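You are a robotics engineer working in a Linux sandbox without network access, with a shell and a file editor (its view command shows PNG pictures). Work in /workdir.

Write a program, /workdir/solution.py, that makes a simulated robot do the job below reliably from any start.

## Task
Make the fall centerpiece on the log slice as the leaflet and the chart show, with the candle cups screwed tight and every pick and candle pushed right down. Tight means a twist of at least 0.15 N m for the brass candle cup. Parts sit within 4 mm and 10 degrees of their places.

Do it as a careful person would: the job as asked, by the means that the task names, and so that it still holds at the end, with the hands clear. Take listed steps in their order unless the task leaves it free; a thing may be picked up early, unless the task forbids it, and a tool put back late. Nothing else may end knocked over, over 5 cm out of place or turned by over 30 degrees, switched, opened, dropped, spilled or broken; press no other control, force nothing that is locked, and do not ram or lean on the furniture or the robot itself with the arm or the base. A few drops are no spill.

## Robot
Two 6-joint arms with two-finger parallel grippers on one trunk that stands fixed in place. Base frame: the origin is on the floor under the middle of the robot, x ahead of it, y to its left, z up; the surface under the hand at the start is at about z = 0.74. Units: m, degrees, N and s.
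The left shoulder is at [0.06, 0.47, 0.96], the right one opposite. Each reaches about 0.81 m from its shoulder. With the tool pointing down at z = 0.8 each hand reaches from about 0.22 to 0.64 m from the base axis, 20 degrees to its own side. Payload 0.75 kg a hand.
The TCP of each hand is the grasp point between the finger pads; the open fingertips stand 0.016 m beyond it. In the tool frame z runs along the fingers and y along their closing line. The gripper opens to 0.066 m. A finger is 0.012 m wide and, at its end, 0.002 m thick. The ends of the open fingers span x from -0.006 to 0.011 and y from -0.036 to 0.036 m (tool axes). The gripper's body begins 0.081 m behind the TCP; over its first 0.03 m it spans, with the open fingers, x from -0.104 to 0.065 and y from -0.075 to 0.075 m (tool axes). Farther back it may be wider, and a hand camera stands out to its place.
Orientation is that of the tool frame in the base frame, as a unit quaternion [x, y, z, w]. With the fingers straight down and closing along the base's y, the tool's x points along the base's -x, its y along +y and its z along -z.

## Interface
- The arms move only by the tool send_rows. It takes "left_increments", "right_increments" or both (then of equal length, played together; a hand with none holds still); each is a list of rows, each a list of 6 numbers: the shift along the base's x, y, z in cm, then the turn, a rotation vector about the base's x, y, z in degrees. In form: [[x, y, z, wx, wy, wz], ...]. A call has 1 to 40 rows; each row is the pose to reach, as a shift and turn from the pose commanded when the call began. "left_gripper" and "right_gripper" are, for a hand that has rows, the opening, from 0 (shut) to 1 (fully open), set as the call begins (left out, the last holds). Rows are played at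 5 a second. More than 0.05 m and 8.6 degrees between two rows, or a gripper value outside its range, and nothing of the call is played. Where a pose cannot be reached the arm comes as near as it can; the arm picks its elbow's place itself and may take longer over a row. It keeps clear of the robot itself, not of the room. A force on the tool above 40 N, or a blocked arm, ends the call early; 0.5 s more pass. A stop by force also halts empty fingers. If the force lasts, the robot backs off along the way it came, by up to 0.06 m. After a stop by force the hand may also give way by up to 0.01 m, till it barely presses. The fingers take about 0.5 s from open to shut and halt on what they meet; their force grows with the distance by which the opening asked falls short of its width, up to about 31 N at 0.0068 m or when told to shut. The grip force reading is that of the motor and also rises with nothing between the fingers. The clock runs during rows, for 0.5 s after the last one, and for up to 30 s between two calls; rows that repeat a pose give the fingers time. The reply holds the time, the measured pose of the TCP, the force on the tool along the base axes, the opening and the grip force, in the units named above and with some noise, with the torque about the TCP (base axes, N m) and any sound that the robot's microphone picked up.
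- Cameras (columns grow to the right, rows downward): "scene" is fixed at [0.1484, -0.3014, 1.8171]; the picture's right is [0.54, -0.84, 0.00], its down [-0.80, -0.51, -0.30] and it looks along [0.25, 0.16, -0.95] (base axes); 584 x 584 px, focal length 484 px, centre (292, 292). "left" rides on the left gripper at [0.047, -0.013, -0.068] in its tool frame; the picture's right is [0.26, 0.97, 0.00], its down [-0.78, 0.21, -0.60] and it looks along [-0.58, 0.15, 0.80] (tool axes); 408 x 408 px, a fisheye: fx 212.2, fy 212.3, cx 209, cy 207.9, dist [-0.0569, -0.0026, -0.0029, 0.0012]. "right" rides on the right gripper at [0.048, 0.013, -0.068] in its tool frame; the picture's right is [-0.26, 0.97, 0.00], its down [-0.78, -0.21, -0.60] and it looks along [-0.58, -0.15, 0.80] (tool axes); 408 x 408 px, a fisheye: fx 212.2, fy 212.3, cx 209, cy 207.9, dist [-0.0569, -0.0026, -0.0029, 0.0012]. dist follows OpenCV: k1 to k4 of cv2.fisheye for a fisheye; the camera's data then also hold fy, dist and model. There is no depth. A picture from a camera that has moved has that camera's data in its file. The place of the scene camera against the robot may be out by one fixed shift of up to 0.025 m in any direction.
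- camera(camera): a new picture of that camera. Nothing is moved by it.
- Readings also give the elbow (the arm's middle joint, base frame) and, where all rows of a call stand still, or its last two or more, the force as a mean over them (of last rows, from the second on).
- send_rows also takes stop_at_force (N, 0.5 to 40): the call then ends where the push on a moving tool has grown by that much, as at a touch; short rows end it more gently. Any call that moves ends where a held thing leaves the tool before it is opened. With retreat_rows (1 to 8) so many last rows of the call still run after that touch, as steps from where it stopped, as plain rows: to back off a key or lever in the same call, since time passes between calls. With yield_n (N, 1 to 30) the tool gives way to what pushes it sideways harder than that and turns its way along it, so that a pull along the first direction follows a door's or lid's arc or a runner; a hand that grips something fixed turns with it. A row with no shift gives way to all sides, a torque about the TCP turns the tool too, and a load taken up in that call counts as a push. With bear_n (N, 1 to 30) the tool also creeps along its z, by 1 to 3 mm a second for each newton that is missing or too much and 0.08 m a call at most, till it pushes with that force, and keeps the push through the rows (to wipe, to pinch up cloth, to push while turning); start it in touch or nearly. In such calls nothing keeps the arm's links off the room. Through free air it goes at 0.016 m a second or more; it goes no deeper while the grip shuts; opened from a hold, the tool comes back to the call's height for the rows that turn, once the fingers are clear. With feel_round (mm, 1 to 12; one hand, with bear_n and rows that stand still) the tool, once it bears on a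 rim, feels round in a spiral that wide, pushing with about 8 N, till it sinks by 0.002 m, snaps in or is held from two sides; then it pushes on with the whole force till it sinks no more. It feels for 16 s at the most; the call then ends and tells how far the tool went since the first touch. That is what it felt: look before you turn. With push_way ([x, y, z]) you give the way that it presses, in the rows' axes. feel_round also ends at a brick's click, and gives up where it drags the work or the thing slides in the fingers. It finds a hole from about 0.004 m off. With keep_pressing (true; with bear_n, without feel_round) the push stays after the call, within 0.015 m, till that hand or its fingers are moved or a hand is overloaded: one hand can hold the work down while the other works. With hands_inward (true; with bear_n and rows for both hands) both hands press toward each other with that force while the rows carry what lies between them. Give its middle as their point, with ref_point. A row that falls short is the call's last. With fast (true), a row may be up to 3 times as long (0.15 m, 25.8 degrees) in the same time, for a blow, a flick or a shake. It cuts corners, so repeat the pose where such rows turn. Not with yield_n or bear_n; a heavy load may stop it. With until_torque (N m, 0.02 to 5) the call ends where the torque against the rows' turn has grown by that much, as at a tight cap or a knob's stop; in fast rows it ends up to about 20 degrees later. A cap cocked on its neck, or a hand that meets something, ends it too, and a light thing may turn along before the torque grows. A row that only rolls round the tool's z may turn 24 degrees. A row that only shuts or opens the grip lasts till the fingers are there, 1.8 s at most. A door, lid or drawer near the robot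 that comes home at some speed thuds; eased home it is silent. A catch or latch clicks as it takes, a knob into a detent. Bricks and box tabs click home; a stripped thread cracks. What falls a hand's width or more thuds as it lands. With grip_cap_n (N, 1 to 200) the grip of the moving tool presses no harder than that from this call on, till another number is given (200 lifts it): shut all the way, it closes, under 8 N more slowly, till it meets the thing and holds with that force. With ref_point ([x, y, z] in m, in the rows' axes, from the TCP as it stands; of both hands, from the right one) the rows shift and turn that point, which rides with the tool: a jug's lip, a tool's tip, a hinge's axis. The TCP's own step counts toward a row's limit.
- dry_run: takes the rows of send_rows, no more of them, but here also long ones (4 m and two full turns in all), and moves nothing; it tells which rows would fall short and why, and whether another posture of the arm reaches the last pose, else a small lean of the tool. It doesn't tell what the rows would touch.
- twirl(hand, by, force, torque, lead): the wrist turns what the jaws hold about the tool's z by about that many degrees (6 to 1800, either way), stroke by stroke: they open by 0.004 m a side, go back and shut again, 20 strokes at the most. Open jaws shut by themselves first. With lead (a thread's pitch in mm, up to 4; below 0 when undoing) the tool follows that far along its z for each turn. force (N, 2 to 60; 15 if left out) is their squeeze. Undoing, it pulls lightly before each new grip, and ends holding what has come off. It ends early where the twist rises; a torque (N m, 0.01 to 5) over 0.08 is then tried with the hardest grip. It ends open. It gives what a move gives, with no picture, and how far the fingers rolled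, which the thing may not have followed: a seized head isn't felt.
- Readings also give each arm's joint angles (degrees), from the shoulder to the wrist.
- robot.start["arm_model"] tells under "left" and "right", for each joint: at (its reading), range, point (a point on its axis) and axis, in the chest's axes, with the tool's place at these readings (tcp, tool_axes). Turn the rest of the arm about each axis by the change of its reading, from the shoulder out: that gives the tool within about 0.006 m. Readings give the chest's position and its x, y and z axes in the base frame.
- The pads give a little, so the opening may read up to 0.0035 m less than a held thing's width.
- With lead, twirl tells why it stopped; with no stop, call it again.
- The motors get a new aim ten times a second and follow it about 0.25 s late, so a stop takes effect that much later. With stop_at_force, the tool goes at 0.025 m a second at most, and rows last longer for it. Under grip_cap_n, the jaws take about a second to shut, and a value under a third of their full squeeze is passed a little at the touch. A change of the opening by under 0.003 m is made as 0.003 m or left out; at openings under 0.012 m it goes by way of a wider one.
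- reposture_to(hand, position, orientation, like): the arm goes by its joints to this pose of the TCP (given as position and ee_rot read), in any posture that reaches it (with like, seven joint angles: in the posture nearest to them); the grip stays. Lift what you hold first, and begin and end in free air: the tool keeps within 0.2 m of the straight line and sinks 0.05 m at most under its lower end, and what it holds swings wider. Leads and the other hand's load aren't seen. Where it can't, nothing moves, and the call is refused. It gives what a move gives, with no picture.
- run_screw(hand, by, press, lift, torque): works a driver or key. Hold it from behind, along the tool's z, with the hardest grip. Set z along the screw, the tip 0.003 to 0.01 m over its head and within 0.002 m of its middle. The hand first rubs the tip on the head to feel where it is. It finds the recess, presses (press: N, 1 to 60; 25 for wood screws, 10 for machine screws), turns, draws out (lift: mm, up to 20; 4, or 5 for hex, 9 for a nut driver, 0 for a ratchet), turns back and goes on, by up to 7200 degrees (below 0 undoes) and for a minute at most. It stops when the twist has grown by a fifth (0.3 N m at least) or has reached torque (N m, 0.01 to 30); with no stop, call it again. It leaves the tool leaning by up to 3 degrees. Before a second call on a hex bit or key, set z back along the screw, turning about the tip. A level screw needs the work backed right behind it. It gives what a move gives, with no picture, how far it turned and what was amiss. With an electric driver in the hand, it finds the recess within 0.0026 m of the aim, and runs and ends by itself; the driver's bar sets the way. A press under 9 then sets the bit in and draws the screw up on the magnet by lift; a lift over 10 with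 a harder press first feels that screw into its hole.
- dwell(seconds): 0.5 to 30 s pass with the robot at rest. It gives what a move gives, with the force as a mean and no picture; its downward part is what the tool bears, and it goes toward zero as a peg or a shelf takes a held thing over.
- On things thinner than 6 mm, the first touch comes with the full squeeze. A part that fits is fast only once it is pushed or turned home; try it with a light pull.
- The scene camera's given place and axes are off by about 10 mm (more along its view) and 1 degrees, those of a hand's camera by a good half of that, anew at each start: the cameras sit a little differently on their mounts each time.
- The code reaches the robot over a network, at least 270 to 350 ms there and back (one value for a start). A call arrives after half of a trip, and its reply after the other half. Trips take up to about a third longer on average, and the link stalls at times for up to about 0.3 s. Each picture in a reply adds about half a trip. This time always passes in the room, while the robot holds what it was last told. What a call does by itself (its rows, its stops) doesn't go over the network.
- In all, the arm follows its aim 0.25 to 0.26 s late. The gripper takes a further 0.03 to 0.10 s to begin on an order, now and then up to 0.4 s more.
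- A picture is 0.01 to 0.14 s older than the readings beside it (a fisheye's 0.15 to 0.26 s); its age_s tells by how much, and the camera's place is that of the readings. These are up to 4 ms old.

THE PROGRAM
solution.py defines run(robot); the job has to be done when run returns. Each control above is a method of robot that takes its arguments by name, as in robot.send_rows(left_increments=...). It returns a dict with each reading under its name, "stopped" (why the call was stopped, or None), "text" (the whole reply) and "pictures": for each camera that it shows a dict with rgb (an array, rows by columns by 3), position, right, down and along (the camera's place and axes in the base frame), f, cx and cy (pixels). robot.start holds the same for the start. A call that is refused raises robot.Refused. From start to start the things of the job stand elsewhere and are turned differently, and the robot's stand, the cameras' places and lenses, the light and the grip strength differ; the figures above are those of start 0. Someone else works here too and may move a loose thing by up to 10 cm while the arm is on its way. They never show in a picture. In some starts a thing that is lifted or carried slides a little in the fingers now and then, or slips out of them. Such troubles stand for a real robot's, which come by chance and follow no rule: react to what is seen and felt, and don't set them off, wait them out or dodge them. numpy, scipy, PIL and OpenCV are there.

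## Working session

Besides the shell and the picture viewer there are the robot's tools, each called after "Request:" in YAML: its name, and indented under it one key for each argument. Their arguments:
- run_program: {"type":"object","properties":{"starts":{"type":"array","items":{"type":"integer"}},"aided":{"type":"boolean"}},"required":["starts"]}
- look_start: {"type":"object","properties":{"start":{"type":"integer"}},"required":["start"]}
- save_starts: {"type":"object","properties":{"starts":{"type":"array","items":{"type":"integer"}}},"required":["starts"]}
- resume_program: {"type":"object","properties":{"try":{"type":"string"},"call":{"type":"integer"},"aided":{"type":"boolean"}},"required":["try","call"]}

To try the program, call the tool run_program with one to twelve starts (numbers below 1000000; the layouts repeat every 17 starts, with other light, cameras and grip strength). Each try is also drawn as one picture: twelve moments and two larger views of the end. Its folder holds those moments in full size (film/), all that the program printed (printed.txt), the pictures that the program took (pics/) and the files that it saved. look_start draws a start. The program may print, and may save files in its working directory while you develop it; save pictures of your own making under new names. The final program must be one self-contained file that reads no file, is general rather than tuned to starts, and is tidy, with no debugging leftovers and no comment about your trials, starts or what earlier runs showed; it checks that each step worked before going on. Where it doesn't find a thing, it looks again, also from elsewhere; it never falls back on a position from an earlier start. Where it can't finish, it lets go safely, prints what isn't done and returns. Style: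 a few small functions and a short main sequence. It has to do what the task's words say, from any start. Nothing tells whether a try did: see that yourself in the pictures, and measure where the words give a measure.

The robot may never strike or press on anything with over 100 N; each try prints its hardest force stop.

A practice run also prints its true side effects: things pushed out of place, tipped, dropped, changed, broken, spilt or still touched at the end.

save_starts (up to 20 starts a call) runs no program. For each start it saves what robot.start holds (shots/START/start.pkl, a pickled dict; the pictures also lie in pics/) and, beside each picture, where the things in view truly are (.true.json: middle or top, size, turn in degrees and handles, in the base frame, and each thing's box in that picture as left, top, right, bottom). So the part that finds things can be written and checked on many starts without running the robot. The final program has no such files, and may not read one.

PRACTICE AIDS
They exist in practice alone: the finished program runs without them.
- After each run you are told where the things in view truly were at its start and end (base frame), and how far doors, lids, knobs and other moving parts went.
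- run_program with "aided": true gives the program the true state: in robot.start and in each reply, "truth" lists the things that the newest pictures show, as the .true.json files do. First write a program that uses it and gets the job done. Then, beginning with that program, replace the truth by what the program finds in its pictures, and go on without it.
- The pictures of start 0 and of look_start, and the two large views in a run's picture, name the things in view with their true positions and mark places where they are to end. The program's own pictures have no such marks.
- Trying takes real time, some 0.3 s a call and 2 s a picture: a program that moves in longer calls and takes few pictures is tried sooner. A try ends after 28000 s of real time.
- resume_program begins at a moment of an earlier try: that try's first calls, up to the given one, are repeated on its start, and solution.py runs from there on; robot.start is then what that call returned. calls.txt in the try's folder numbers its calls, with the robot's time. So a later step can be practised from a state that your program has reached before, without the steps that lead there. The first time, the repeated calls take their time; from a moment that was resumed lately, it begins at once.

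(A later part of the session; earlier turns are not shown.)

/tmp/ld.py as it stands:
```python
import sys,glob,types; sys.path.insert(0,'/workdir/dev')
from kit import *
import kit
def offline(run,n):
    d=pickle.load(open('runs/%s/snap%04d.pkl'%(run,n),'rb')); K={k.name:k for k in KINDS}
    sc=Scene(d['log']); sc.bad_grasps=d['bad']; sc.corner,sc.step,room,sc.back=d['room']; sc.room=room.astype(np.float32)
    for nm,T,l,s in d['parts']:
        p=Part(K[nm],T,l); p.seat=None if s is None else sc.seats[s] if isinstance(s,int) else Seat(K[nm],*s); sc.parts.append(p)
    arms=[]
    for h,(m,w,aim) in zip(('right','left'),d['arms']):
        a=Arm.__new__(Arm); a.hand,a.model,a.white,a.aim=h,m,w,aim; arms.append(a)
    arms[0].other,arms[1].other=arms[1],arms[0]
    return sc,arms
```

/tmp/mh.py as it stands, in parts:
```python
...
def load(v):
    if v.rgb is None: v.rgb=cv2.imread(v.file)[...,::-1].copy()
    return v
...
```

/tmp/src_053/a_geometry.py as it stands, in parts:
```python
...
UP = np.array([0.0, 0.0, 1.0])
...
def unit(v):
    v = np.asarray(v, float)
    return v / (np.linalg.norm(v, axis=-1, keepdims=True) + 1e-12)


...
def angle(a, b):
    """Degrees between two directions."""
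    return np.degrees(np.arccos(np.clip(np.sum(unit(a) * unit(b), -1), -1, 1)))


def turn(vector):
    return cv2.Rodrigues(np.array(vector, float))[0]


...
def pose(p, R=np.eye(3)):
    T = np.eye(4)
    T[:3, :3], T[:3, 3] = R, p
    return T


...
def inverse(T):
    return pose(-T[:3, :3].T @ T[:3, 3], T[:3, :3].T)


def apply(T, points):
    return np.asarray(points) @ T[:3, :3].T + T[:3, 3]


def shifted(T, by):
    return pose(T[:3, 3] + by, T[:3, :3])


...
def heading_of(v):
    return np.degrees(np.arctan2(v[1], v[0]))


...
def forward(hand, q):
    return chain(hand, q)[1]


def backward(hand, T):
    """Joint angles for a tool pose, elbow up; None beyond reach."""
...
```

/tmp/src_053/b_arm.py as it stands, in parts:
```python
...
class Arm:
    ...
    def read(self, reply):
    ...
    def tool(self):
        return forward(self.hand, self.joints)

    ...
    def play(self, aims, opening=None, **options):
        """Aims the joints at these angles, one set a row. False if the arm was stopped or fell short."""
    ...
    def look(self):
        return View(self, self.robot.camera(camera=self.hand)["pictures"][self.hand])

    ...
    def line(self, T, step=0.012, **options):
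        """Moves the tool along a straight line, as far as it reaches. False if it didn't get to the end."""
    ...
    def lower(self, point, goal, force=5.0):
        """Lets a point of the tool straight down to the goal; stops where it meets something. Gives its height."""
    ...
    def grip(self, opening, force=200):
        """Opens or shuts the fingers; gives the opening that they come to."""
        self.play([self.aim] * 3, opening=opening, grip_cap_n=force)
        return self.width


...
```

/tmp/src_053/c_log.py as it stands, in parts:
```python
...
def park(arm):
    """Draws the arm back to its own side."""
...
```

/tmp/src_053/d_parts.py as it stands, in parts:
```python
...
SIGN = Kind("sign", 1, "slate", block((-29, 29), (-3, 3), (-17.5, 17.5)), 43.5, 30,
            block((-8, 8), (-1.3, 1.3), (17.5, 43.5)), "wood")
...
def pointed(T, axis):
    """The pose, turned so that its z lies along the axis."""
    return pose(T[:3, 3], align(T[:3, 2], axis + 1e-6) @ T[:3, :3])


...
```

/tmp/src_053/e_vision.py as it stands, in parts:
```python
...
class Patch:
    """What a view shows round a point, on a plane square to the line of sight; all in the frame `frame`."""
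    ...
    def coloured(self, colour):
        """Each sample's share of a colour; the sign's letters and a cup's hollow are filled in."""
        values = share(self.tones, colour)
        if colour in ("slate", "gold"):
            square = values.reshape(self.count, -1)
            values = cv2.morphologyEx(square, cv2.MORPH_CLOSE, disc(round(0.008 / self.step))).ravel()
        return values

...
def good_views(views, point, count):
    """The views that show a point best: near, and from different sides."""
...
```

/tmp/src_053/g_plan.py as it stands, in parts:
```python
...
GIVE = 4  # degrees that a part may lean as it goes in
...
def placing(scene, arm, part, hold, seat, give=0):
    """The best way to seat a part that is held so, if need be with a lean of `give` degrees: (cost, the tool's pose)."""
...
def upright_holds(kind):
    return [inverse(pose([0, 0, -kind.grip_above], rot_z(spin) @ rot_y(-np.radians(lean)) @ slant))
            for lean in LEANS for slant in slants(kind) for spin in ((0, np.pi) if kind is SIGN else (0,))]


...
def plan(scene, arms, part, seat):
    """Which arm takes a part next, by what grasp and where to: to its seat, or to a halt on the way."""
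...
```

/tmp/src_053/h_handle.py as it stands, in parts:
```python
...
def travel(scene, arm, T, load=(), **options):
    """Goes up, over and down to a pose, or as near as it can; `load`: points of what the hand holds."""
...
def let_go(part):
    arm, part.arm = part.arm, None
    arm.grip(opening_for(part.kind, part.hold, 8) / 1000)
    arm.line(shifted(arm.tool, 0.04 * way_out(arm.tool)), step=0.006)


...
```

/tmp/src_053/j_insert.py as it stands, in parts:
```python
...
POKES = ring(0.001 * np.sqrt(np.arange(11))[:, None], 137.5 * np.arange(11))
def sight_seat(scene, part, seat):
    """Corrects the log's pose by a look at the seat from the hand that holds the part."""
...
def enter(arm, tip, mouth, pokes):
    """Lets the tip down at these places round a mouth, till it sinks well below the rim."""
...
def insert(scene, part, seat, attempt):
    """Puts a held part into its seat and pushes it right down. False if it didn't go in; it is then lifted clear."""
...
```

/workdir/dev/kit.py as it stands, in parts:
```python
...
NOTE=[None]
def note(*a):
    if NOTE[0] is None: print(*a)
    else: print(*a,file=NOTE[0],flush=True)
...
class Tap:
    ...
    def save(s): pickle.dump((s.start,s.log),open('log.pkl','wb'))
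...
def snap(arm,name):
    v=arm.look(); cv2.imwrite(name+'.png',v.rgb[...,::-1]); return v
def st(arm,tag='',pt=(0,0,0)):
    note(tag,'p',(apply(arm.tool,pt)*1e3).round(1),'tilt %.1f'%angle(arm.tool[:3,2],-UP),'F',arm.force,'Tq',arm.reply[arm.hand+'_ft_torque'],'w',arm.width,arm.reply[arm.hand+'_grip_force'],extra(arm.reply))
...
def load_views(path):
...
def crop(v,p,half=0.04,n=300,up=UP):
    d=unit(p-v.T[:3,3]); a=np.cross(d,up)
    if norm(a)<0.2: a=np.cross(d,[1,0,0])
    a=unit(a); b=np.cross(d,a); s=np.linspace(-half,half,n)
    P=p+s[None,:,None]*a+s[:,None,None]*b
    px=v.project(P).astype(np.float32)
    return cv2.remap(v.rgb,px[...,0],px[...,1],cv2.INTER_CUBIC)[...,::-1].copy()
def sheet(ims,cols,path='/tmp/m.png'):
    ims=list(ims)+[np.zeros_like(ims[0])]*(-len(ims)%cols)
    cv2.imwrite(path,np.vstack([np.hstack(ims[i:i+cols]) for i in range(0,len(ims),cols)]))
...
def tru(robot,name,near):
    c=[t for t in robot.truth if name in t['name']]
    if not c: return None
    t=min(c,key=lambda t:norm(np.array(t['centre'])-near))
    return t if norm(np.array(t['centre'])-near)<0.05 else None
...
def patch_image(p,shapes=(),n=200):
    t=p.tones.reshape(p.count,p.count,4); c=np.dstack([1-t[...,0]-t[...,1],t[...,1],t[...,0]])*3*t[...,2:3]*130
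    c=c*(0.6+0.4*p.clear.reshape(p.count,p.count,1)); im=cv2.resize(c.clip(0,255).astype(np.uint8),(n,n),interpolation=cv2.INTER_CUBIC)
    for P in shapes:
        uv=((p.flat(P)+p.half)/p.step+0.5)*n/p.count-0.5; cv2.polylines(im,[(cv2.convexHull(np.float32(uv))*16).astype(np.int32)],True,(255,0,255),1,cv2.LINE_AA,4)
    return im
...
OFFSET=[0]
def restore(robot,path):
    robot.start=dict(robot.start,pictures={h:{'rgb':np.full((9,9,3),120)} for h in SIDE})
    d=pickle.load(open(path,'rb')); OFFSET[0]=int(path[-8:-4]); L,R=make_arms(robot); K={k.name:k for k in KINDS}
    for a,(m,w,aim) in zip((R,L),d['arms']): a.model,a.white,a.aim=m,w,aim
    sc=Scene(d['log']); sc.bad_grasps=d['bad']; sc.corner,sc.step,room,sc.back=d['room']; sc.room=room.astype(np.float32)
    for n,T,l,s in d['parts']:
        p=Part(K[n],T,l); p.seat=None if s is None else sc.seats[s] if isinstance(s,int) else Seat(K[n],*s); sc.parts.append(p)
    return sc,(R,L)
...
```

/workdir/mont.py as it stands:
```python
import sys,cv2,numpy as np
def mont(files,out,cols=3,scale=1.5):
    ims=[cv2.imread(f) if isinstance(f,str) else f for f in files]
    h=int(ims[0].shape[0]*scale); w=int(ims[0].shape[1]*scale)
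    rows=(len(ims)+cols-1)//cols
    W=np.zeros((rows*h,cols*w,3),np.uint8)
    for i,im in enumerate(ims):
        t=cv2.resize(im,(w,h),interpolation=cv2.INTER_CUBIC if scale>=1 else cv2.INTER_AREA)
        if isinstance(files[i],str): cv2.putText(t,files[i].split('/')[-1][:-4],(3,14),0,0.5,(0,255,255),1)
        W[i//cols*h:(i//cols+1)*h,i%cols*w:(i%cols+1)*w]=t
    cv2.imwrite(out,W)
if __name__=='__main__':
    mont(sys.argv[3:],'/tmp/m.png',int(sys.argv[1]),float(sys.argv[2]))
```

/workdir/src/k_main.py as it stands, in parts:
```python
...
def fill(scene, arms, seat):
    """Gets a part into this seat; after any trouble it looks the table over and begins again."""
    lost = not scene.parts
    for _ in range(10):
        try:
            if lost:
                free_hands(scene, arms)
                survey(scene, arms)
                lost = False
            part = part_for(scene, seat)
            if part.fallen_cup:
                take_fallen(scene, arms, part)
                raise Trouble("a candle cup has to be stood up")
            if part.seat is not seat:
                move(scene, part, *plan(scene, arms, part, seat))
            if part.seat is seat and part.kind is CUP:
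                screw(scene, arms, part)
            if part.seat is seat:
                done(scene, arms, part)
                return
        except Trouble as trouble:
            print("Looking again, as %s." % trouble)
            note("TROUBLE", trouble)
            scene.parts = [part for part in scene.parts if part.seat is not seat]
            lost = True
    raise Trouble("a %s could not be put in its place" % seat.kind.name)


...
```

```bash
cd /workdir; for r in runs/036_* runs/040_* runs/045_* runs/049_* runs/053_*; do echo "$r: $(grep -h 'Looking again' $r/printed.txt | sed 's/Looking again, as //' | uniq | head -4 | tr '\n' ' ')"; done | grep -v ": $" | cut -c6-200; ls -d runs/036_* runs/040_* runs/045_* runs/049_* runs/053_* | wc -l; grep -h -B3 -A5 "TROUBLE" runs/053_start403/notes.txt | cut -c1-200; grep "^survey" runs/053_start403/notes.txt | grep -o "sig[^ ]*"
```

```text
036_start114: the red rose fell between the hands. a red rose is not to be seen. the red rose is not where it was. a red rose is not to be seen. 
036_start116: the candle cup does not get tight. the way is out of reach. the candle cup does not get tight. the way is out of reach. 
036_start120: the candle cup does not get tight. 
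036_start121: the fingers met something beside the sign. 
036_start123: the red rose fell between the hands. the hydrangea did not stay in its place. the hydrangea fell between the hands. 
036_start124: the red rose does not go into its place. 
036_start129: the red rose fell between the hands. a red rose is not to be seen. the fingers met something beside the red rose. a red rose is not to be seen. 
036_start130: the red rose fell between the hands. 
040_start128: the arm was stopped on its way. 
040_start132: the candle cup did not come up with the hand. 
040_start146: the fingers met something beside the sign. 
045_start171: the arm was stopped on its way. the sign is not where it was. 
045_start172: the white rose did not stay in its place. 
045_start179: the red rose is not where it was. the pine cone does not go into its place. a pine cone is not to be seen. 
045_start180: the pine cone does not go into its place. 
045_start182: the pumpkin is not where it was. a pumpkin is not to be seen. the pumpkin is not where it was. a pumpkin is not to be seen. 
049_start172: the arm was stopped on its way. the pumpkin is not where it was. 
049_start173: the pumpkin did not come up with the hand. 
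049_start179: the red rose is not where it was. the pine cone does not go into its place. a pine cone is not to be seen. 
049_start182: the pine cone does not go into its place. a pine cone is not to be seen. 
049_start186: the candle cup did not come up with the hand. 
049_start341: the candle cup is not where it was. 
049_start343: the candle cup did not come up with the hand. the sign is not where it was. 
049_start351: the candle cup is not where it was. 
053_start400: the hydrangea did not stay in its place. 
053_start403: the sign is not where it was. 
053_start404: the pine cone did not stay in its place. 
053_start405: the arm was stopped on its way. 
053_start406: the arm was stopped on its way. 
053_start408: the red rose is not where it was. 
053_start409: the sign does not go into its place. a sign is not to be seen. 
56
SNAP 871 t=1798 cpu=32
plan sign left  [inf 7.1]
  there: likeness -0.17 change [-1.6 20.5  6.9]
TROUBLE the sign is not where it was
  log 12 [-0.6724 -0.5988]
  holes [ 0  1  2  3  4  5  6  7  8  9 11 12] [-0.7 -0.6  0.1]
   stem 0.00
   stem 0.00
   stem 0.00
sig:62(638,265,783)t0
sig:70(631,267,791)t0
```

```bash
cd /workdir; cat > /tmp/sg.py <<'EOF'
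exec(open('/tmp/ld.py').read())
kit.NOTE[0]=open('/dev/null','w')
ims=[]
for f in sys.argv[1:]:
    run=f.split('/')[1]; n=int(f[-8:-4]); sc,arms=offline(run,n); views=load_views(f)
    p=[p for p in sc.parts if p.kind is SIGN][0]
    vs=good_views(views,p.centre,6); ps=[Patch(v,p.centre,0.05) for v in vs]
    ims+=[patch_image(q,[apply(p.T,SIGN.head)],190) for q in ps]
    ims+=[cv2.cvtColor(cv2.resize(np.uint8(255*q.coloured('slate')*q.clear).reshape(44,44),(190,190)),cv2.COLOR_GRAY2BGR) for q in ps]
    print(p.centre,heading_of(p.T[:3,0]),p.likeness,[int(angle(p.centre-v.T[:3,3],-UP)) for v in vs])
sheet(ims,6)
EOF
python3 /tmp/sg.py $(ls runs/053_start403/views*) $(ls runs/053_start409/views* | head -1)
```

```text
[0.6382 0.2658 0.7837] -84.8012881314006 0.6258415087998073 [31, 35, 34, 40, 40, 43]
[0.6311 0.2672 0.7916] -89.39556261814352 0.7007577309032805 [32, 36, 36, 40, 41, 44]
[0.6287 0.2119 0.7889] -89.93307446070581 0.7808815737472579 [30, 30, 35, 38, 41, 39]
```

View /tmp/m.png

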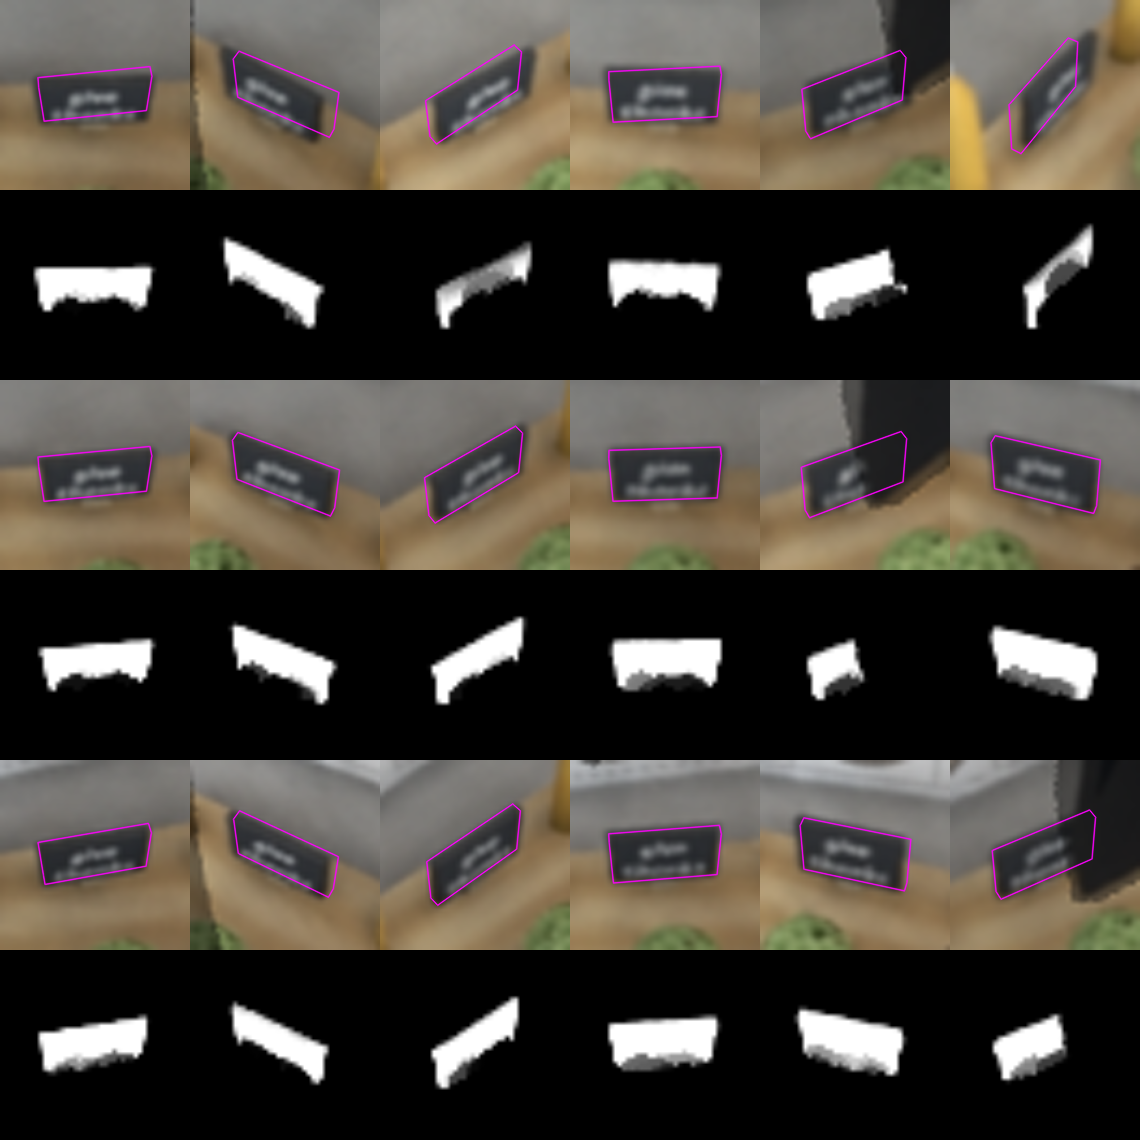

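```bash
cd /workdir; cat >> dev/kit.py <<'EOF'
def restore_at(robot,run,snap,call):
    scene,arms=restore(robot,'%s/snap%04d.pkl'%(run,snap)); OFFSET[0]=call
    for name,k,r in pickle.load(open(run+'/log.pkl','rb'))[1][snap:call]:
        for a in arms:
            if a.hand+'_increments' in k:
                row=np.array(k[a.hand+'_increments'][-1]); T=forward(a.hand,a.aim)
                a.aim=backward(a.hand,pose(T[:3,3]+row[:3]/100,turn(np.radians(row[3:]))@T[:3,:3]))
        if r.get('stopped'):
            for a in arms: a.read(r); a.aim=a.at_rest
    for a in arms: a.read(robot.start)
    note([np.degrees(a.aim-a.at_rest).round(1) for a in arms]); return scene,arms
EOF
python3 - <<'EOF'
exec(open('/tmp/ld.py').read())
s,lg=pickle.load(open('runs/053_start409/log.pkl','rb'))
print([(i+1,k['camera']) for i,(n,k,r) in enumerate(lg[:850]) if n=='camera' and i>769])
sc,arms=offline('053_start409',769); L=arms[1]
part=[p for p in sc.parts if p.kind is SIGN][0]; seat=[s for s in sc.seats if s.kind is SIGN][0]
arm,g,_=plan(sc,arms,part,seat); h=inverse(g)@part.T; print(h)
h=pointed(pose([-0.0031,0.0004,0.0112],h[:3,:3]),unit([-0.295,-0.017,0.955]))
for give in (0,2,4):
    c,T=placing(sc,L,part,h,seat,give); print(give,c,(T@h)[:3,2],np.degrees(backward('left',T)).round())
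for hh in upright_holds(SIGN):
    c=placing(sc,L,part,hh,seat)[0]
    if c<30: print(hh[:3,2].round(2),hh[:3,0].round(1),round(c,1))
EOF
```

```text
[(775, 'left'), (786, 'right'), (788, 'right'), (790, 'right'), (792, 'right'), (794, 'right'), (796, 'right'), (801, 'left'), (826, 'right'), (828, 'right'), (830, 'right'), (832, 'right'), (834, 'right'), (836, 'right'), (841, 'left')]
plan sign left  [ inf 19.5]
[[ 0.     -0.9063 -0.4226 -0.0059]
 [ 1.      0.     -0.      0.    ]
 [ 0.     -0.4226  0.9063  0.0127]
 [ 0.      0.      0.      1.    ]]
0 inf [-0.  0. -1.] [-66.  66.  31.  16.  76. 111.]
2 6.924452035981464 [-0.0092 -0.0335 -0.9994] [-66.  62.  37.  15.  72. 111.]
4 7.628534377817447 [-0.0186 -0.0669 -0.9976] [-65.  60.  42.  14.  67. 111.]
[-0.57  0.    0.82] [0.8 0.  0.6] 4.5
[-0.42  0.    0.91] [0.9 0.  0.4] 2.5
[-0.26  0.    0.97] [1.  0.  0.3] 3.2
[0.24 0.   0.97] [-1.  -0.   0.2] 3.7
[0.36 0.   0.93] [-0.9 -0.   0.4] 2.1
[0.45 0.   0.89] [-0.9 -0.   0.5] 2.7
[0.53 0.   0.85] [-0.8 -0.   0.5] 3.7
[0.6 0.  0.8] [-0.8 -0.   0.6] 5.1
[0.67 0.   0.74] [-0.7 -0.   0.7] 7.4
[0.77 0.   0.64] [-0.6 -0.   0.8] 12.1
[0.87 0.   0.5 ] [-0.5 -0.   0.9] 18.3
```

```bash
cd /workdir; cat > solution.py <<'EOF'
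import sys; sys.path.insert(0,'/workdir/dev')
from kit import *
import kit,traceback
def run(robot):
    robot=Tap(robot)
    try:
        scene,arms=restore_at(robot,'/workdir/runs/053_start409',769,796); R,L=arms
        part=[p for p in scene.parts if p.kind is SIGN][0]; seat=[s for s in scene.seats if s.kind is SIGN][0]
        arm,g,_=plan(scene,arms,part,seat); h=inverse(g)@part.T
        part.arm,part.hold=L,pointed(pose([-0.0031,0.0004,0.0112],h[:3,:3]),unit([-0.295,-0.017,0.955]))
        kind=SIGN; tip=apply(part.hold,kind.tip)
        def tr(tag):
            L.look(); t=tru(robot,'sign',apply(L.tool,part.hold[:3,3])); note(tag,t and {k:v for k,v in t.items() if k not in('box','name')},'believed',(L.tool@part.hold)[:3,2].round(3),round(heading_of((L.tool@part.hold)[:3,0]),1),round(heading_of(scene.log[:3,0]),1))
        in_log = inverse(scene.log) @ placing(scene, arm, part, part.hold, seat, GIVE)[1]
        T = scene.log @ in_log
        park(R); travel(scene, arm, shifted(T, (seat.depth + 0.04) * UP - 0.022 * unit(T[:3, 0] * [1, 1, 0])), apply(part.hold, kind.body))
        sight_seat(scene,part,seat); T, mouth = scene.log @ in_log, apply(scene.log, seat.mouth)
        all(arm.line(shifted(T, (seat.depth + gap) * UP), step=0.005, stop_at_force=14) for gap in (0.02, 0.012))
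        tr('above'); enter(arm,tip,mouth,POKES)
        def push():
            arm.lower(tip, np.r_[apply(arm.tool, tip)[:2], mouth[2] - seat.depth - 0.008], force=kind.push)
            st(arm, "  pushed %s" % (1000 * (apply(arm.tool, tip) - mouth)).round(1))
        push(); tr('jam'); note('CALL',robot.n)
        arm.play([arm.at_rest]*2); st(arm,'eased'); arm.grip(arm.width+0.005); st(arm,'open'); tr('open'); snap(L,'open')
        arm.grip(0,4); st(arm,'light'); push(); tr('light')
        arm.grip(0,30); push(); tr('hard')
        let_go(part); tr('free')
    except Exception: note(traceback.format_exc())
    finally: robot.save()
EOF
python3 mont.py 4 0.7 $(python3 - <<'EOF'
exec(open('/tmp/ld.py').read())
sc,arms=offline('053_start409',1296); ims=[]
for n in (1230,1296):
    views=load_views('runs/053_start409/views%04d.pkl'%n); p=np.array([0.351,0.37,0.743])
    ims+=[crop(v,p,0.06,190) for v in good_views(views,p,6)]
sheet(ims,6,'/tmp/m2.png'); print('/tmp/m2.png')
EOF
) >/dev/null
```

```text
(no output)
```

Request:
resume_program:
  try: "053_start409"
  call: 796
  aided: true

```text
start 409: the program ran to its end; ended at 1811 s after 59 calls; force stops 0; side effects: cp sign is still touched; picture: runs/054_start409/film.png
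truly, at the start (base frame, m): drilled log slice middle [0.487, -0.07, 0.76], turned -89.0 degrees; green hydrangea pick middle [0.55, -0.298, 0.783], turned -90.0 degrees; orange pumpkin pick middle [0.55, -0.37, 0.782], turned -43.0 degrees; red rose pick middle [0.592, -0.502, 0.753], turned -51.0 degrees; pine cone pick middle [0.346, -0.206, 0.762], turned 40.0 degrees; orange pumpkin pick middle [0.431, -0.479, 0.774], turned -178.0 degrees; white rose pick middle [0.479, -0.371, 0.777], turned 145.0 degrees; white rose pick middle [0.48, 0.148, 0.777], turned -168.0 degrees; orange pumpkin pick middle [0.54, 0.335, 0.774], turned -86.0 degrees; pine cone pick middle [0.551, 0.147, 0.787], turned -74.0 degrees; red rose pick middle [0.335, 0.288, 0.753], turned 139.0 degrees; orange pumpkin pick middle [0.478, 0.22, 0.782], turned 20.0 degrees; green hydrangea pick middle [0.55, 0.22, 0.783], turned 67.0 degrees; little chalk sign middle [0.621, 0.22, 0.782], turned -90.0 degrees; yellow taper candle middle [0.622, -0.37, 0.807], turned -90.0 degrees; yellow taper candle middle [0.622, 0.148, 0.807], turned -90.0 degrees
truly, at the end (base frame, m): drilled log slice middle [0.48, -0.074, 0.76], turned -90.0 degrees; green hydrangea pick middle [0.55, -0.298, 0.783], turned -90.0 degrees; orange pumpkin pick middle [0.55, -0.37, 0.782], turned -43.0 degrees; red rose pick middle [0.592, -0.502, 0.753], turned -51.0 degrees; pine cone pick middle [0.346, -0.206, 0.762], turned 40.0 degrees; orange pumpkin pick middle [0.431, -0.479, 0.774], turned -178.0 degrees; white rose pick middle [0.479, -0.371, 0.777], turned 145.0 degrees; white rose pick middle [0.48, 0.148, 0.777], turned -168.0 degrees; orange pumpkin pick middle [0.54, 0.335, 0.774], turned -86.0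 degrees; pine cone pick middle [0.551, 0.147, 0.787], turned -74.0 degrees; red rose pick middle [0.335, 0.288, 0.753], turned 139.0 degrees; orange pumpkin pick middle [0.478, 0.22, 0.782], turned 20.0 degrees; green hydrangea pick middle [0.55, 0.22, 0.783], turned 67.0 degrees; little chalk sign middle [0.359, -0.072, 0.786], turned -90.0 degrees; yellow taper candle middle [0.622, -0.37, 0.807], turned -90.0 degrees; yellow taper candle middle [0.622, 0.148, 0.807], turned -90.0 degrees
```

```bash
cd /workdir; cut -c1-330 runs/054_start409/notes.txt
```

```text
[array([ 0.2,  0.1, -0.2, -0.5,  0.1,  0.9]), array([ 0.3,  0.3, -0.3, -0.3, -0.2, -0.3])]
plan sign left  [ inf 19.5]
  holes [0 1 2 3 4 7 8 9] [-1.2  0.2 -5. ]
above {'centre': [0.36, -0.073, 0.816], 'size': [0.058, 0.006, 0.067], 'yaw': -91.0, 'tilt': 6, 'foot_top_z': [0.78, 0.852]} believed [-0.021 -0.07  -0.997] -90.9 -0.6
  poke [ 1.2  0.1 -9.3] p [360.7 -74.1 817.6] tilt 16.3 F [ 1.9 -1.6  9.8] Tq [0.33, -0.16, 0.17] w 0.057 33.0 
  pushed [ 1.2  0.1 -9.3] p [360.7 -74.1 817.6] tilt 16.3 F [ 1.9 -1.6  9.8] Tq [0.33, -0.16, 0.17] w 0.057 33.0 
jam {'centre': [0.362, -0.072, 0.794], 'size': [0.058, 0.006, 0.067], 'yaw': -90.0, 'tilt': 7, 'foot_top_z': [0.758, 0.83]} believed [-0.029 -0.073 -0.997] -90.2 -0.6
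CALL 27
eased p [360.7 -74.  817.4] tilt 16.2 F [ 1.4 -1.3 -1. ] Tq [0.25, -0.15, 0.19] w 0.057 32.6 
open p [359.5 -73.1 817.5] tilt 16.0 F [-0.5  1.7 -1.6] Tq [0.01, -0.03, 0.01] w 0.0621 0.8 
open {'centre': [0.359, -0.074, 0.786], 'size': [0.058, 0.006, 0.067], 'yaw': -90.0, 'tilt': 3, 'foot_top_z': [0.751, 0.821]} believed [-0.033 -0.069 -0.997] -90.0 -0.6
light p [359.  -74.7 817.7] tilt 16.2 F [ 1.1 -3.   0.1] Tq [0.03, -0.02, 0.07] w 0.0579 3.9 
  pushed [ -2.   -1.7 -27.8] p [357.4 -75.7 799.1] tilt 16.4 F [-2.  -1.6  4. ] Tq [-0.17, -0.08, -0.03] w 0.0579 4.7 
light {'centre': [0.359, -0.073, 0.786], 'size': [0.058, 0.006, 0.067], 'yaw': -90.0, 'tilt': 3, 'foot_top_z': [0.751, 0.821]} believed [-0.028 -0.074 -0.997] -90.5 -0.6
  pushed [ -1.9  -1.8 -28. ] p [357.3 -76.  798.9] tilt 16.7 F [ 1.  -6.2  7.7] Tq [0.03, 0.07, -0.02] w 0.057 29.9 
hard {'centre': [0.359, -0.073, 0.786], 'size': [0.058, 0.006, 0.067], 'yaw': -90.0, 'tilt': 3, 'foot_top_z': [0.751, 0.821]} believed [-0.022 -0.072 -0.997] -90.8 -0.6
free {'centre': [0.359, -0.072, 0.786], 'size': [0.058, 0.006, 0.067], 'yaw': -90.0, 'tilt': 4, 'foot_top_z': [0.751, 0.821]} believed [-0.034 -0.056 -0.998] -90.2 -0.6
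```

View /tmp/m2.png

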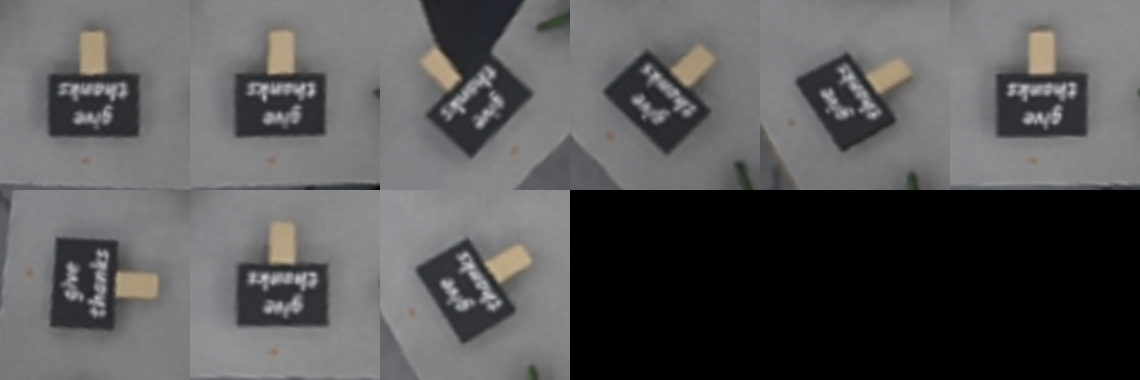

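```bash
cd /workdir && wc -l src/*.py && cat src/a_geometry.py src/b_arm.py
```

```text
  192 src/a_geometry.py
  180 src/b_arm.py
  178 src/c_log.py
   86 src/d_parts.py
  235 src/e_vision.py
   88 src/f_survey.py
  231 src/g_plan.py
  207 src/h_handle.py
   88 src/i_regrip.py
  176 src/j_insert.py
  113 src/k_main.py
 1774 total
"""Makes the fall centerpiece on the log slice."""
from functools import lru_cache
from itertools import takewhile

import cv2
import numpy as np
from scipy import ndimage
from scipy.optimize import least_squares
from scipy.spatial.distance import cdist
from scipy.spatial.transform import Rotation

TABLE_Z = 0.74
RACK_Z = 0.768
LOG_Z = 0.772
LOG_RADIUS = 0.15
UP = np.array([0.0, 0.0, 1.0])
STATION = np.array([0.33, 0.0, 1.04])  # where the hands meet


class Trouble(Exception):
    """A step did not work."""


# ---------------------------------------------------------------- geometry

def unit(v):
    v = np.asarray(v, float)
    return v / (np.linalg.norm(v, axis=-1, keepdims=True) + 1e-12)


def norm(v):
    return np.linalg.norm(v, axis=-1)


def angle(a, b):
    """Degrees between two directions."""
    return np.degrees(np.arccos(np.clip(np.sum(unit(a) * unit(b), -1), -1, 1)))


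def turn(vector):
    return cv2.Rodrigues(np.array(vector, float))[0]


def turn_vector(R):
    return cv2.Rodrigues(np.ascontiguousarray(R))[0].ravel()


def rot_y(a):
    c, s = np.cos(a), np.sin(a)
    return np.array([[c, 0, s], [0, 1, 0], [-s, 0, c]])


def rot_z(a):
    c, s = np.cos(a), np.sin(a)
    return np.array([[c, -s, 0], [s, c, 0], [0, 0, 1]])


def pose(p, R=np.eye(3)):
    T = np.eye(4)
    T[:3, :3], T[:3, 3] = R, p
    return T


def pose6(v):
    return pose(v[:3], turn(v[3:6]))


def inverse(T):
    return pose(-T[:3, :3].T @ T[:3, 3], T[:3, :3].T)


def apply(T, points):
    return np.asarray(points) @ T[:3, :3].T + T[:3, 3]


def shifted(T, by):
    return pose(T[:3, 3] + by, T[:3, :3])


def backed(T, by):
    return T @ pose([0, 0, -by])


def align(a, b):
    """The smallest turn that takes direction a to direction b."""
    return turn(unit(np.cross(a, b)) * np.radians(angle(a, b)))


def hand_turn(heading, lean=0.0):
    """Tool axes: fingers down, then leant by `lean` toward `heading`, the camera's way of looking."""
    return rot_z(np.radians(heading)) @ rot_y(np.radians(180 - lean))


def heading_of(v):
    return np.degrees(np.arctan2(v[1], v[0]))


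def level(heading):
    return np.array([np.cos(np.radians(heading)), np.sin(np.radians(heading)), 0.0])


def across(axis):
    """Two unit vectors square to the axis."""
    u = unit(np.cross(axis, UP if abs(axis[2]) < 0.9 else [1, 0, 0]))
    return u, np.cross(axis, u)


def ring(radius, degrees):
    """Points of the log's frame at these angles from the sign's slot."""
    a = np.radians(degrees)
    return -radius * np.c_[np.cos(a), np.sin(a), 0 * a]


HOLE_ANGLES = 32 + 26.9 * np.arange(6)
HOLES = ring(0.12, np.r_[0, HOLE_ANGLES, -HOLE_ANGLES])
STUDS = ring(0.042, [60, 180, -60])


# -------------------------------------------------------------- kinematics

SIDE = {"left": 1, "right": -1}
LINKS = np.array([[0, 0, 0], [0.05955, 0, 0.3], [0, 0, 0.2], [0, 0, 0.1], [0, 0, 0.1047], [0, 0, 0.0951]])
JOINT_TURNS = (rot_z, rot_y, rot_y, rot_z, rot_y, rot_z)
JOINT_LOW = np.radians([-170, -100, 30, -120, 14, -168])
JOINT_HIGH = np.radians([170, 67, 160, 120, 120, 168])
JOINT_PLAY = np.radians([0.25, 0.52, 0.32, 0.07, 0.1, 0.18])
STIFFNESS = np.array([73, 235, 280, 40, 87, 8.0])
MOUNTS = {"left": [0.0486, -0.0135, -0.0676, -0.5433, -0.4165, 1.264],
          "right": [0.0479, 0.0126, -0.0672, -0.4486, -0.5817, 1.7588]}


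def shoulder(hand):
    return np.array([0.06, 0.47 * SIDE[hand], 0.96])


def chain(hand, q):
    """The places of the joints, and the tool's pose."""
    R, points = np.eye(3), [shoulder(hand)]
    for joint, link, a in zip(JOINT_TURNS, LINKS, q):
        R = R @ joint(a)
        points.append(points[-1] + R @ link)
    return np.array(points), pose(points[-1], R)


def forward(hand, q):
    return chain(hand, q)[1]


def backward(hand, T):
    """Joint angles for a tool pose, elbow up; None beyond reach."""
    w = T[:3, 3] - 0.1998 * T[:3, 2] - shoulder(hand)
    upper, fore, bend = np.hypot(0.05955, 0.3), 0.3, np.arctan2(0.05955, 0.3)
    c = (w @ w - upper ** 2 - fore ** 2) / (2 * upper * fore)
    if abs(c) > 1:
        return None
    e = np.arccos(c)
    q1 = np.arctan2(w[1], w[0])
    q2 = np.arctan2(np.hypot(w[0], w[1]), w[2]) - np.arctan2(fore * np.sin(e), upper + fore * c) - bend
    M = (rot_z(q1) @ rot_y(q2 + e + bend)).T @ T[:3, :3]
    return np.array([q1, q2, e + bend, np.arctan2(M[1, 2], M[0, 2]),
                     np.arccos(np.clip(M[2, 2], -1, 1)), np.arctan2(M[2, 1], -M[2, 0])])


def reach(hand, T):
    """Joint angles for a pose that lies well within the joints' ranges, else None."""
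    q = backward(hand, T)
    return q if q is not None and (q > JOINT_LOW).all() and (q < JOINT_HIGH).all() else None


def joint_error(q, model):
    """True less read joint angles: fixed offsets, and a part that goes with the weight on each joint."""
    up = (rot_y(q[1] + q[2]) @ rot_z(q[3]) @ rot_y(q[4]))[2]
    fore = np.sin(q[1] + q[2])
    loads = [0, np.sin(q[1]), fore, fore * np.sin(q[3]) * np.sin(q[4]), up[0], 0]
    return model[:6] + model[12:18] * loads


def jacobian(hand, q, point):
    """How a point that rides on the tool, and the tool's turn, follow the joints (6 by 6)."""
    places, R, columns = chain(hand, q)[0], np.eye(3), []
    for joint, place, a in zip(JOINT_TURNS, places, q):
        axis = R[:, 1 if joint is rot_y else 2]
        columns.append(np.r_[np.cross(axis, point - place), axis])
        R = R @ joint(a)
    return np.array(columns).T


def sag(hand, q, push=0.0):
    """How far the joints have to be aimed beyond these angles to bear the arm's weight, less a downward push."""
    places, tool = chain(hand, q)
    upper = jacobian(hand, q, places[2])[2] * (np.arange(6) < 2)
    return (5.0 * upper + (6.6 - push) * jacobian(hand, q, apply(tool, [0, 0, -0.13]))[2]) / STIFFNESS
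# ------------------------------------------------------- arms and cameras

class View:
    """A picture from a hand's camera, and where the camera truly was."""

    def __init__(self, arm, picture):
        self.arm, self.q, self.rgb = arm, arm.q, picture["rgb"]
        self.hands = [(arm.other.tool, arm.other.width)]
        self.focal = np.array([picture["f"], picture["fy"]])
        self.centre = np.array([picture["cx"], picture["cy"]])
        self.dist = np.array(picture["dist"])
        u, _, v = np.linalg.svd(np.array([picture["right"], picture["down"], picture["along"]]).T)
        self.told = inverse(forward(arm.hand, arm.q)) @ pose(picture["position"], u @ v)
        self.tool, self.T = self.poses(arm.model)
        self.hands.append((self.tool, arm.width))

    def poses(self, model):
        """Where the tool and the camera were by this model of the arm's errors."""
        mount = pose6(MOUNTS[self.arm.hand])
        tool = forward(self.arm.hand, self.q + joint_error(self.q, model)) @ self.told @ inverse(mount)
        return tool, tool @ pose6(model[6:12]) @ mount

    def stretch(self, t):
        k, t2 = self.dist, t * t
        return 1 + t2 * (k[0] + t2 * (k[1] + t2 * (k[2] + t2 * k[3])))

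    def project(self, points, T=None):
        p = apply(inverse(self.T if T is None else T), points)
        r = np.hypot(p[..., 0], p[..., 1]) + 1e-12
        t = np.minimum(np.arctan2(r, p[..., 2]), 1.5)
        return p[..., :2] * (t * self.stretch(t) / r)[..., None] * self.focal + self.centre

    def rays(self, pixels):
        x = (np.asarray(pixels, float) - self.centre) / self.focal
        t = bent = norm(x) + 1e-12
        for _ in range(10):
            t = np.minimum(bent / self.stretch(t), 1.5)
        return np.concatenate([x * (np.sin(t) / bent)[..., None], np.cos(t)[..., None]], -1) @ self.T[:3, :3].T

    def on_level(self, pixels, z):
        d = self.rays(pixels)
        return self.T[:3, 3] + d * ((z - self.T[2, 3]) / np.minimum(d[..., 2], -1e-3))[..., None]


class Arm:
    """One arm, moved by its true pose: `model` holds the errors of its joints and of its camera's mount."""

    USUAL = np.r_[np.zeros(12), np.radians([0, 0.35, 0.1, 0.6, 0.65, 0])]
    SPREAD = np.r_[np.radians([2, 1.5, 1, 3, 3, 3]), [0.01] * 3, np.radians([0.5] * 3),
                   np.radians([0.001, 0.15, 0.2, 0.15, 0.15, 0.001])]

    def __init__(self, robot, hand):
        self.robot, self.hand = robot, hand
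        self.model = self.USUAL
        self.other = None
        self.white = table_grey(robot.start["pictures"][hand]["rgb"].reshape(-1, 3))
        self.read(robot.start)
        self.aim = self.at_rest

    def read(self, reply):
        self.reply = reply
        self.q = np.radians(np.delete(reply[self.hand + "_joint angles"], 2))
        self.q[[0, 3, 5]] *= -SIDE[self.hand]
        told = pose(reply[self.hand + "_position"], Rotation.from_quat(reply[self.hand + "_ee_rot"]).as_matrix())
        finer = backward(self.hand, told)
        if finer is not None and np.abs(finer - self.q).max() < 0.02:
            self.q = finer
        self.width = reply[self.hand + "_gripper_width"]
        self.force = np.array(reply[self.hand + "_force"])

    @property
    def joints(self):
        return self.q + joint_error(self.q, self.model)

    @property
    def tool(self):
        return forward(self.hand, self.joints)

    @property
    def at_rest(self):
        """The joints' aims that keep the arm where it is."""
        return self.q + sag(self.hand, self.q)

    @property
    def camera_mount(self):
        return pose6(self.model[6:12]) @ pose6(MOUNTS[self.hand])

    def play(self, aims, opening=None, **options):
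        """Aims the joints at these angles, one set a row. False if the arm was stopped or fell short."""
        if opening is not None:
            options[self.hand + "_gripper"] = float(np.clip(opening / 0.066, 0, 1))
        for first in range(0, len(aims), 40):
            start = forward(self.hand, self.aim)
            rows = [np.r_[100 * (T[:3, 3] - start[:3, 3]), np.degrees(turn_vector(T[:3, :3] @ start[:3, :3].T))].tolist()
                    for T in (forward(self.hand, q) for q in aims[first:first + 40])]
            try:
                reply = self.robot.send_rows(**{self.hand + "_increments": rows}, **options)
            except self.robot.Refused as refusal:
                raise Trouble("a move was refused (%s)" % refusal)
            self.read(reply)
            self.other.read(reply)
            self.aim = aims[first:first + 40][-1]
            if "out of reach" in reply["text"]: note("OUT OF REACH", extra(reply))
            if reply["stopped"]:  # a stop takes back the aims of both arms
                self.other.aim = self.other.at_rest
            if reply["stopped"] or "out of reach" in reply["text"]:
                self.aim = self.at_rest
                return False
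        return True

    def look(self):
        return View(self, self.robot.camera(camera=self.hand)["pictures"][self.hand])

    def follow(self, path, rest=1, push=0.0, **options):
        """Takes the joints from the first of these true angles through the rest, each aimed ahead by its
        friction, with a downward push of so many newtons. False if the arm was stopped."""
        path = np.array([q - joint_error(q, self.model) for q in path])
        slack, aims = np.clip(self.aim - self.at_rest, -JOINT_PLAY - 0.008, JOINT_PLAY + 0.008), [self.aim]
        for q, step, left in zip(path[1:], np.diff(path, axis=0), path[-1] - path):
            way = np.sign(np.where(np.abs(step) > 0.002, step, left * (np.abs(left) > 0.6 * JOINT_PLAY)))
            slack = np.where((way != 0) & (slack * way < JOINT_PLAY), JOINT_PLAY * way, slack)
            aim = q + sag(self.hand, q, push) + slack
            change = inverse(forward(self.hand, aims[-1])) @ forward(self.hand, aim)
            count = int(max(norm(change[:3, 3]) / 0.035, norm(turn_vector(change[:3, :3])) / 0.125)) + 1
            aims += list(np.linspace(aims[-1], aim, count + 1)[1:])
        return self.play(aims[1:] + aims[-1:] * rest, **options)

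    def swing(self, q, **options):
        """Moves by the joints, in free air."""
        if q is None:
            raise Trouble("a place is out of reach")
        start = self.joints
        poses = [forward(self.hand, start + s * (q - start)) for s in np.linspace(0, 1, 11)]
        need = max(max(norm(b[:3, 3] - a[:3, 3]) / 0.024, norm(turn_vector(b[:3, :3] @ a[:3, :3].T)) / 0.085)
                   for a, b in zip(poses, poses[1:]))
        self.aim = np.clip(self.aim, self.at_rest - JOINT_PLAY - 0.012, self.at_rest + JOINT_PLAY + 0.012)
        return self.follow([start + s * (q - start) for s in eased(int(10 * need) + 2)], **options)

    def line(self, T, step=0.012, **options):
        """Moves the tool along a straight line, as far as it reaches. False if it didn't get to the end."""
        start = self.tool
        shift, twist = T[:3, 3] - start[:3, 3], turn_vector(T[:3, :3] @ start[:3, :3].T)
        count = int(max(norm(shift) / step, norm(twist) / 0.08)) + 1
        path = [backward(self.hand, pose(start[:3, 3] + s * shift, turn(s * twist) @ start[:3, :3])) for s in eased(count)]
        reached = [self.joints] + list(takewhile(lambda q: q is not None, path[1:]))
        return self.follow(reached, **options) and len(reached) == len(path)

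    def nudge(self, change, rest=2):
        """Changes the joints' aims by a little."""
        return self.play([self.aim + change / 2] + [self.aim + change] * rest)

    def steer(self, point, goal, down=0.0, push=0.0):
        """Joint change that brings a point of the tool over the goal, chiefly by the wrist, which has little
        friction, takes it `down` by so much and adds so many newtons of push."""
        place = apply(self.tool, point)
        J = jacobian(self.hand, self.joints, place)
        freedom = np.array([0.15, 0.02, 0.02, 1, 1, 0.01])
        aside = freedom * (J[:2].T @ np.linalg.solve(J[:2] * freedom @ J[:2].T, 0.6 * (goal - place)[:2]))
        sink = J.T @ np.linalg.solve(J @ J.T + np.diag([1e-6] * 3 + [1e-2] * 3), [0, 0, -down, 0, 0, 0])
        return aside + sink - J[2] * push / STIFFNESS

    def lower(self, point, goal, force=5.0):
        """Lets a point of the tool straight down to the goal; stops where it meets something. Gives its height."""
        for _ in range(40):
            height = apply(self.tool, point)[2]
            off = norm((apply(self.tool, point) - goal)[:2])
            if self.force[2] > force or height < goal[2] + 0.0005:
                break
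            self.nudge(self.steer(point, goal, min(height - goal[2] + 0.0005, 0.0008 if off > 0.0012 else 0.0025)))
        return apply(self.tool, point)[2]

    def grip(self, opening, force=200):
        """Opens or shuts the fingers; gives the opening that they come to."""
        self.play([self.aim] * 3, opening=opening, grip_cap_n=force)
        return self.width


def eased(count):
    s = np.linspace(0, 1, count + 1)
    return 0.5 * s + 0.25 * (1 - np.cos(np.pi * s))
```

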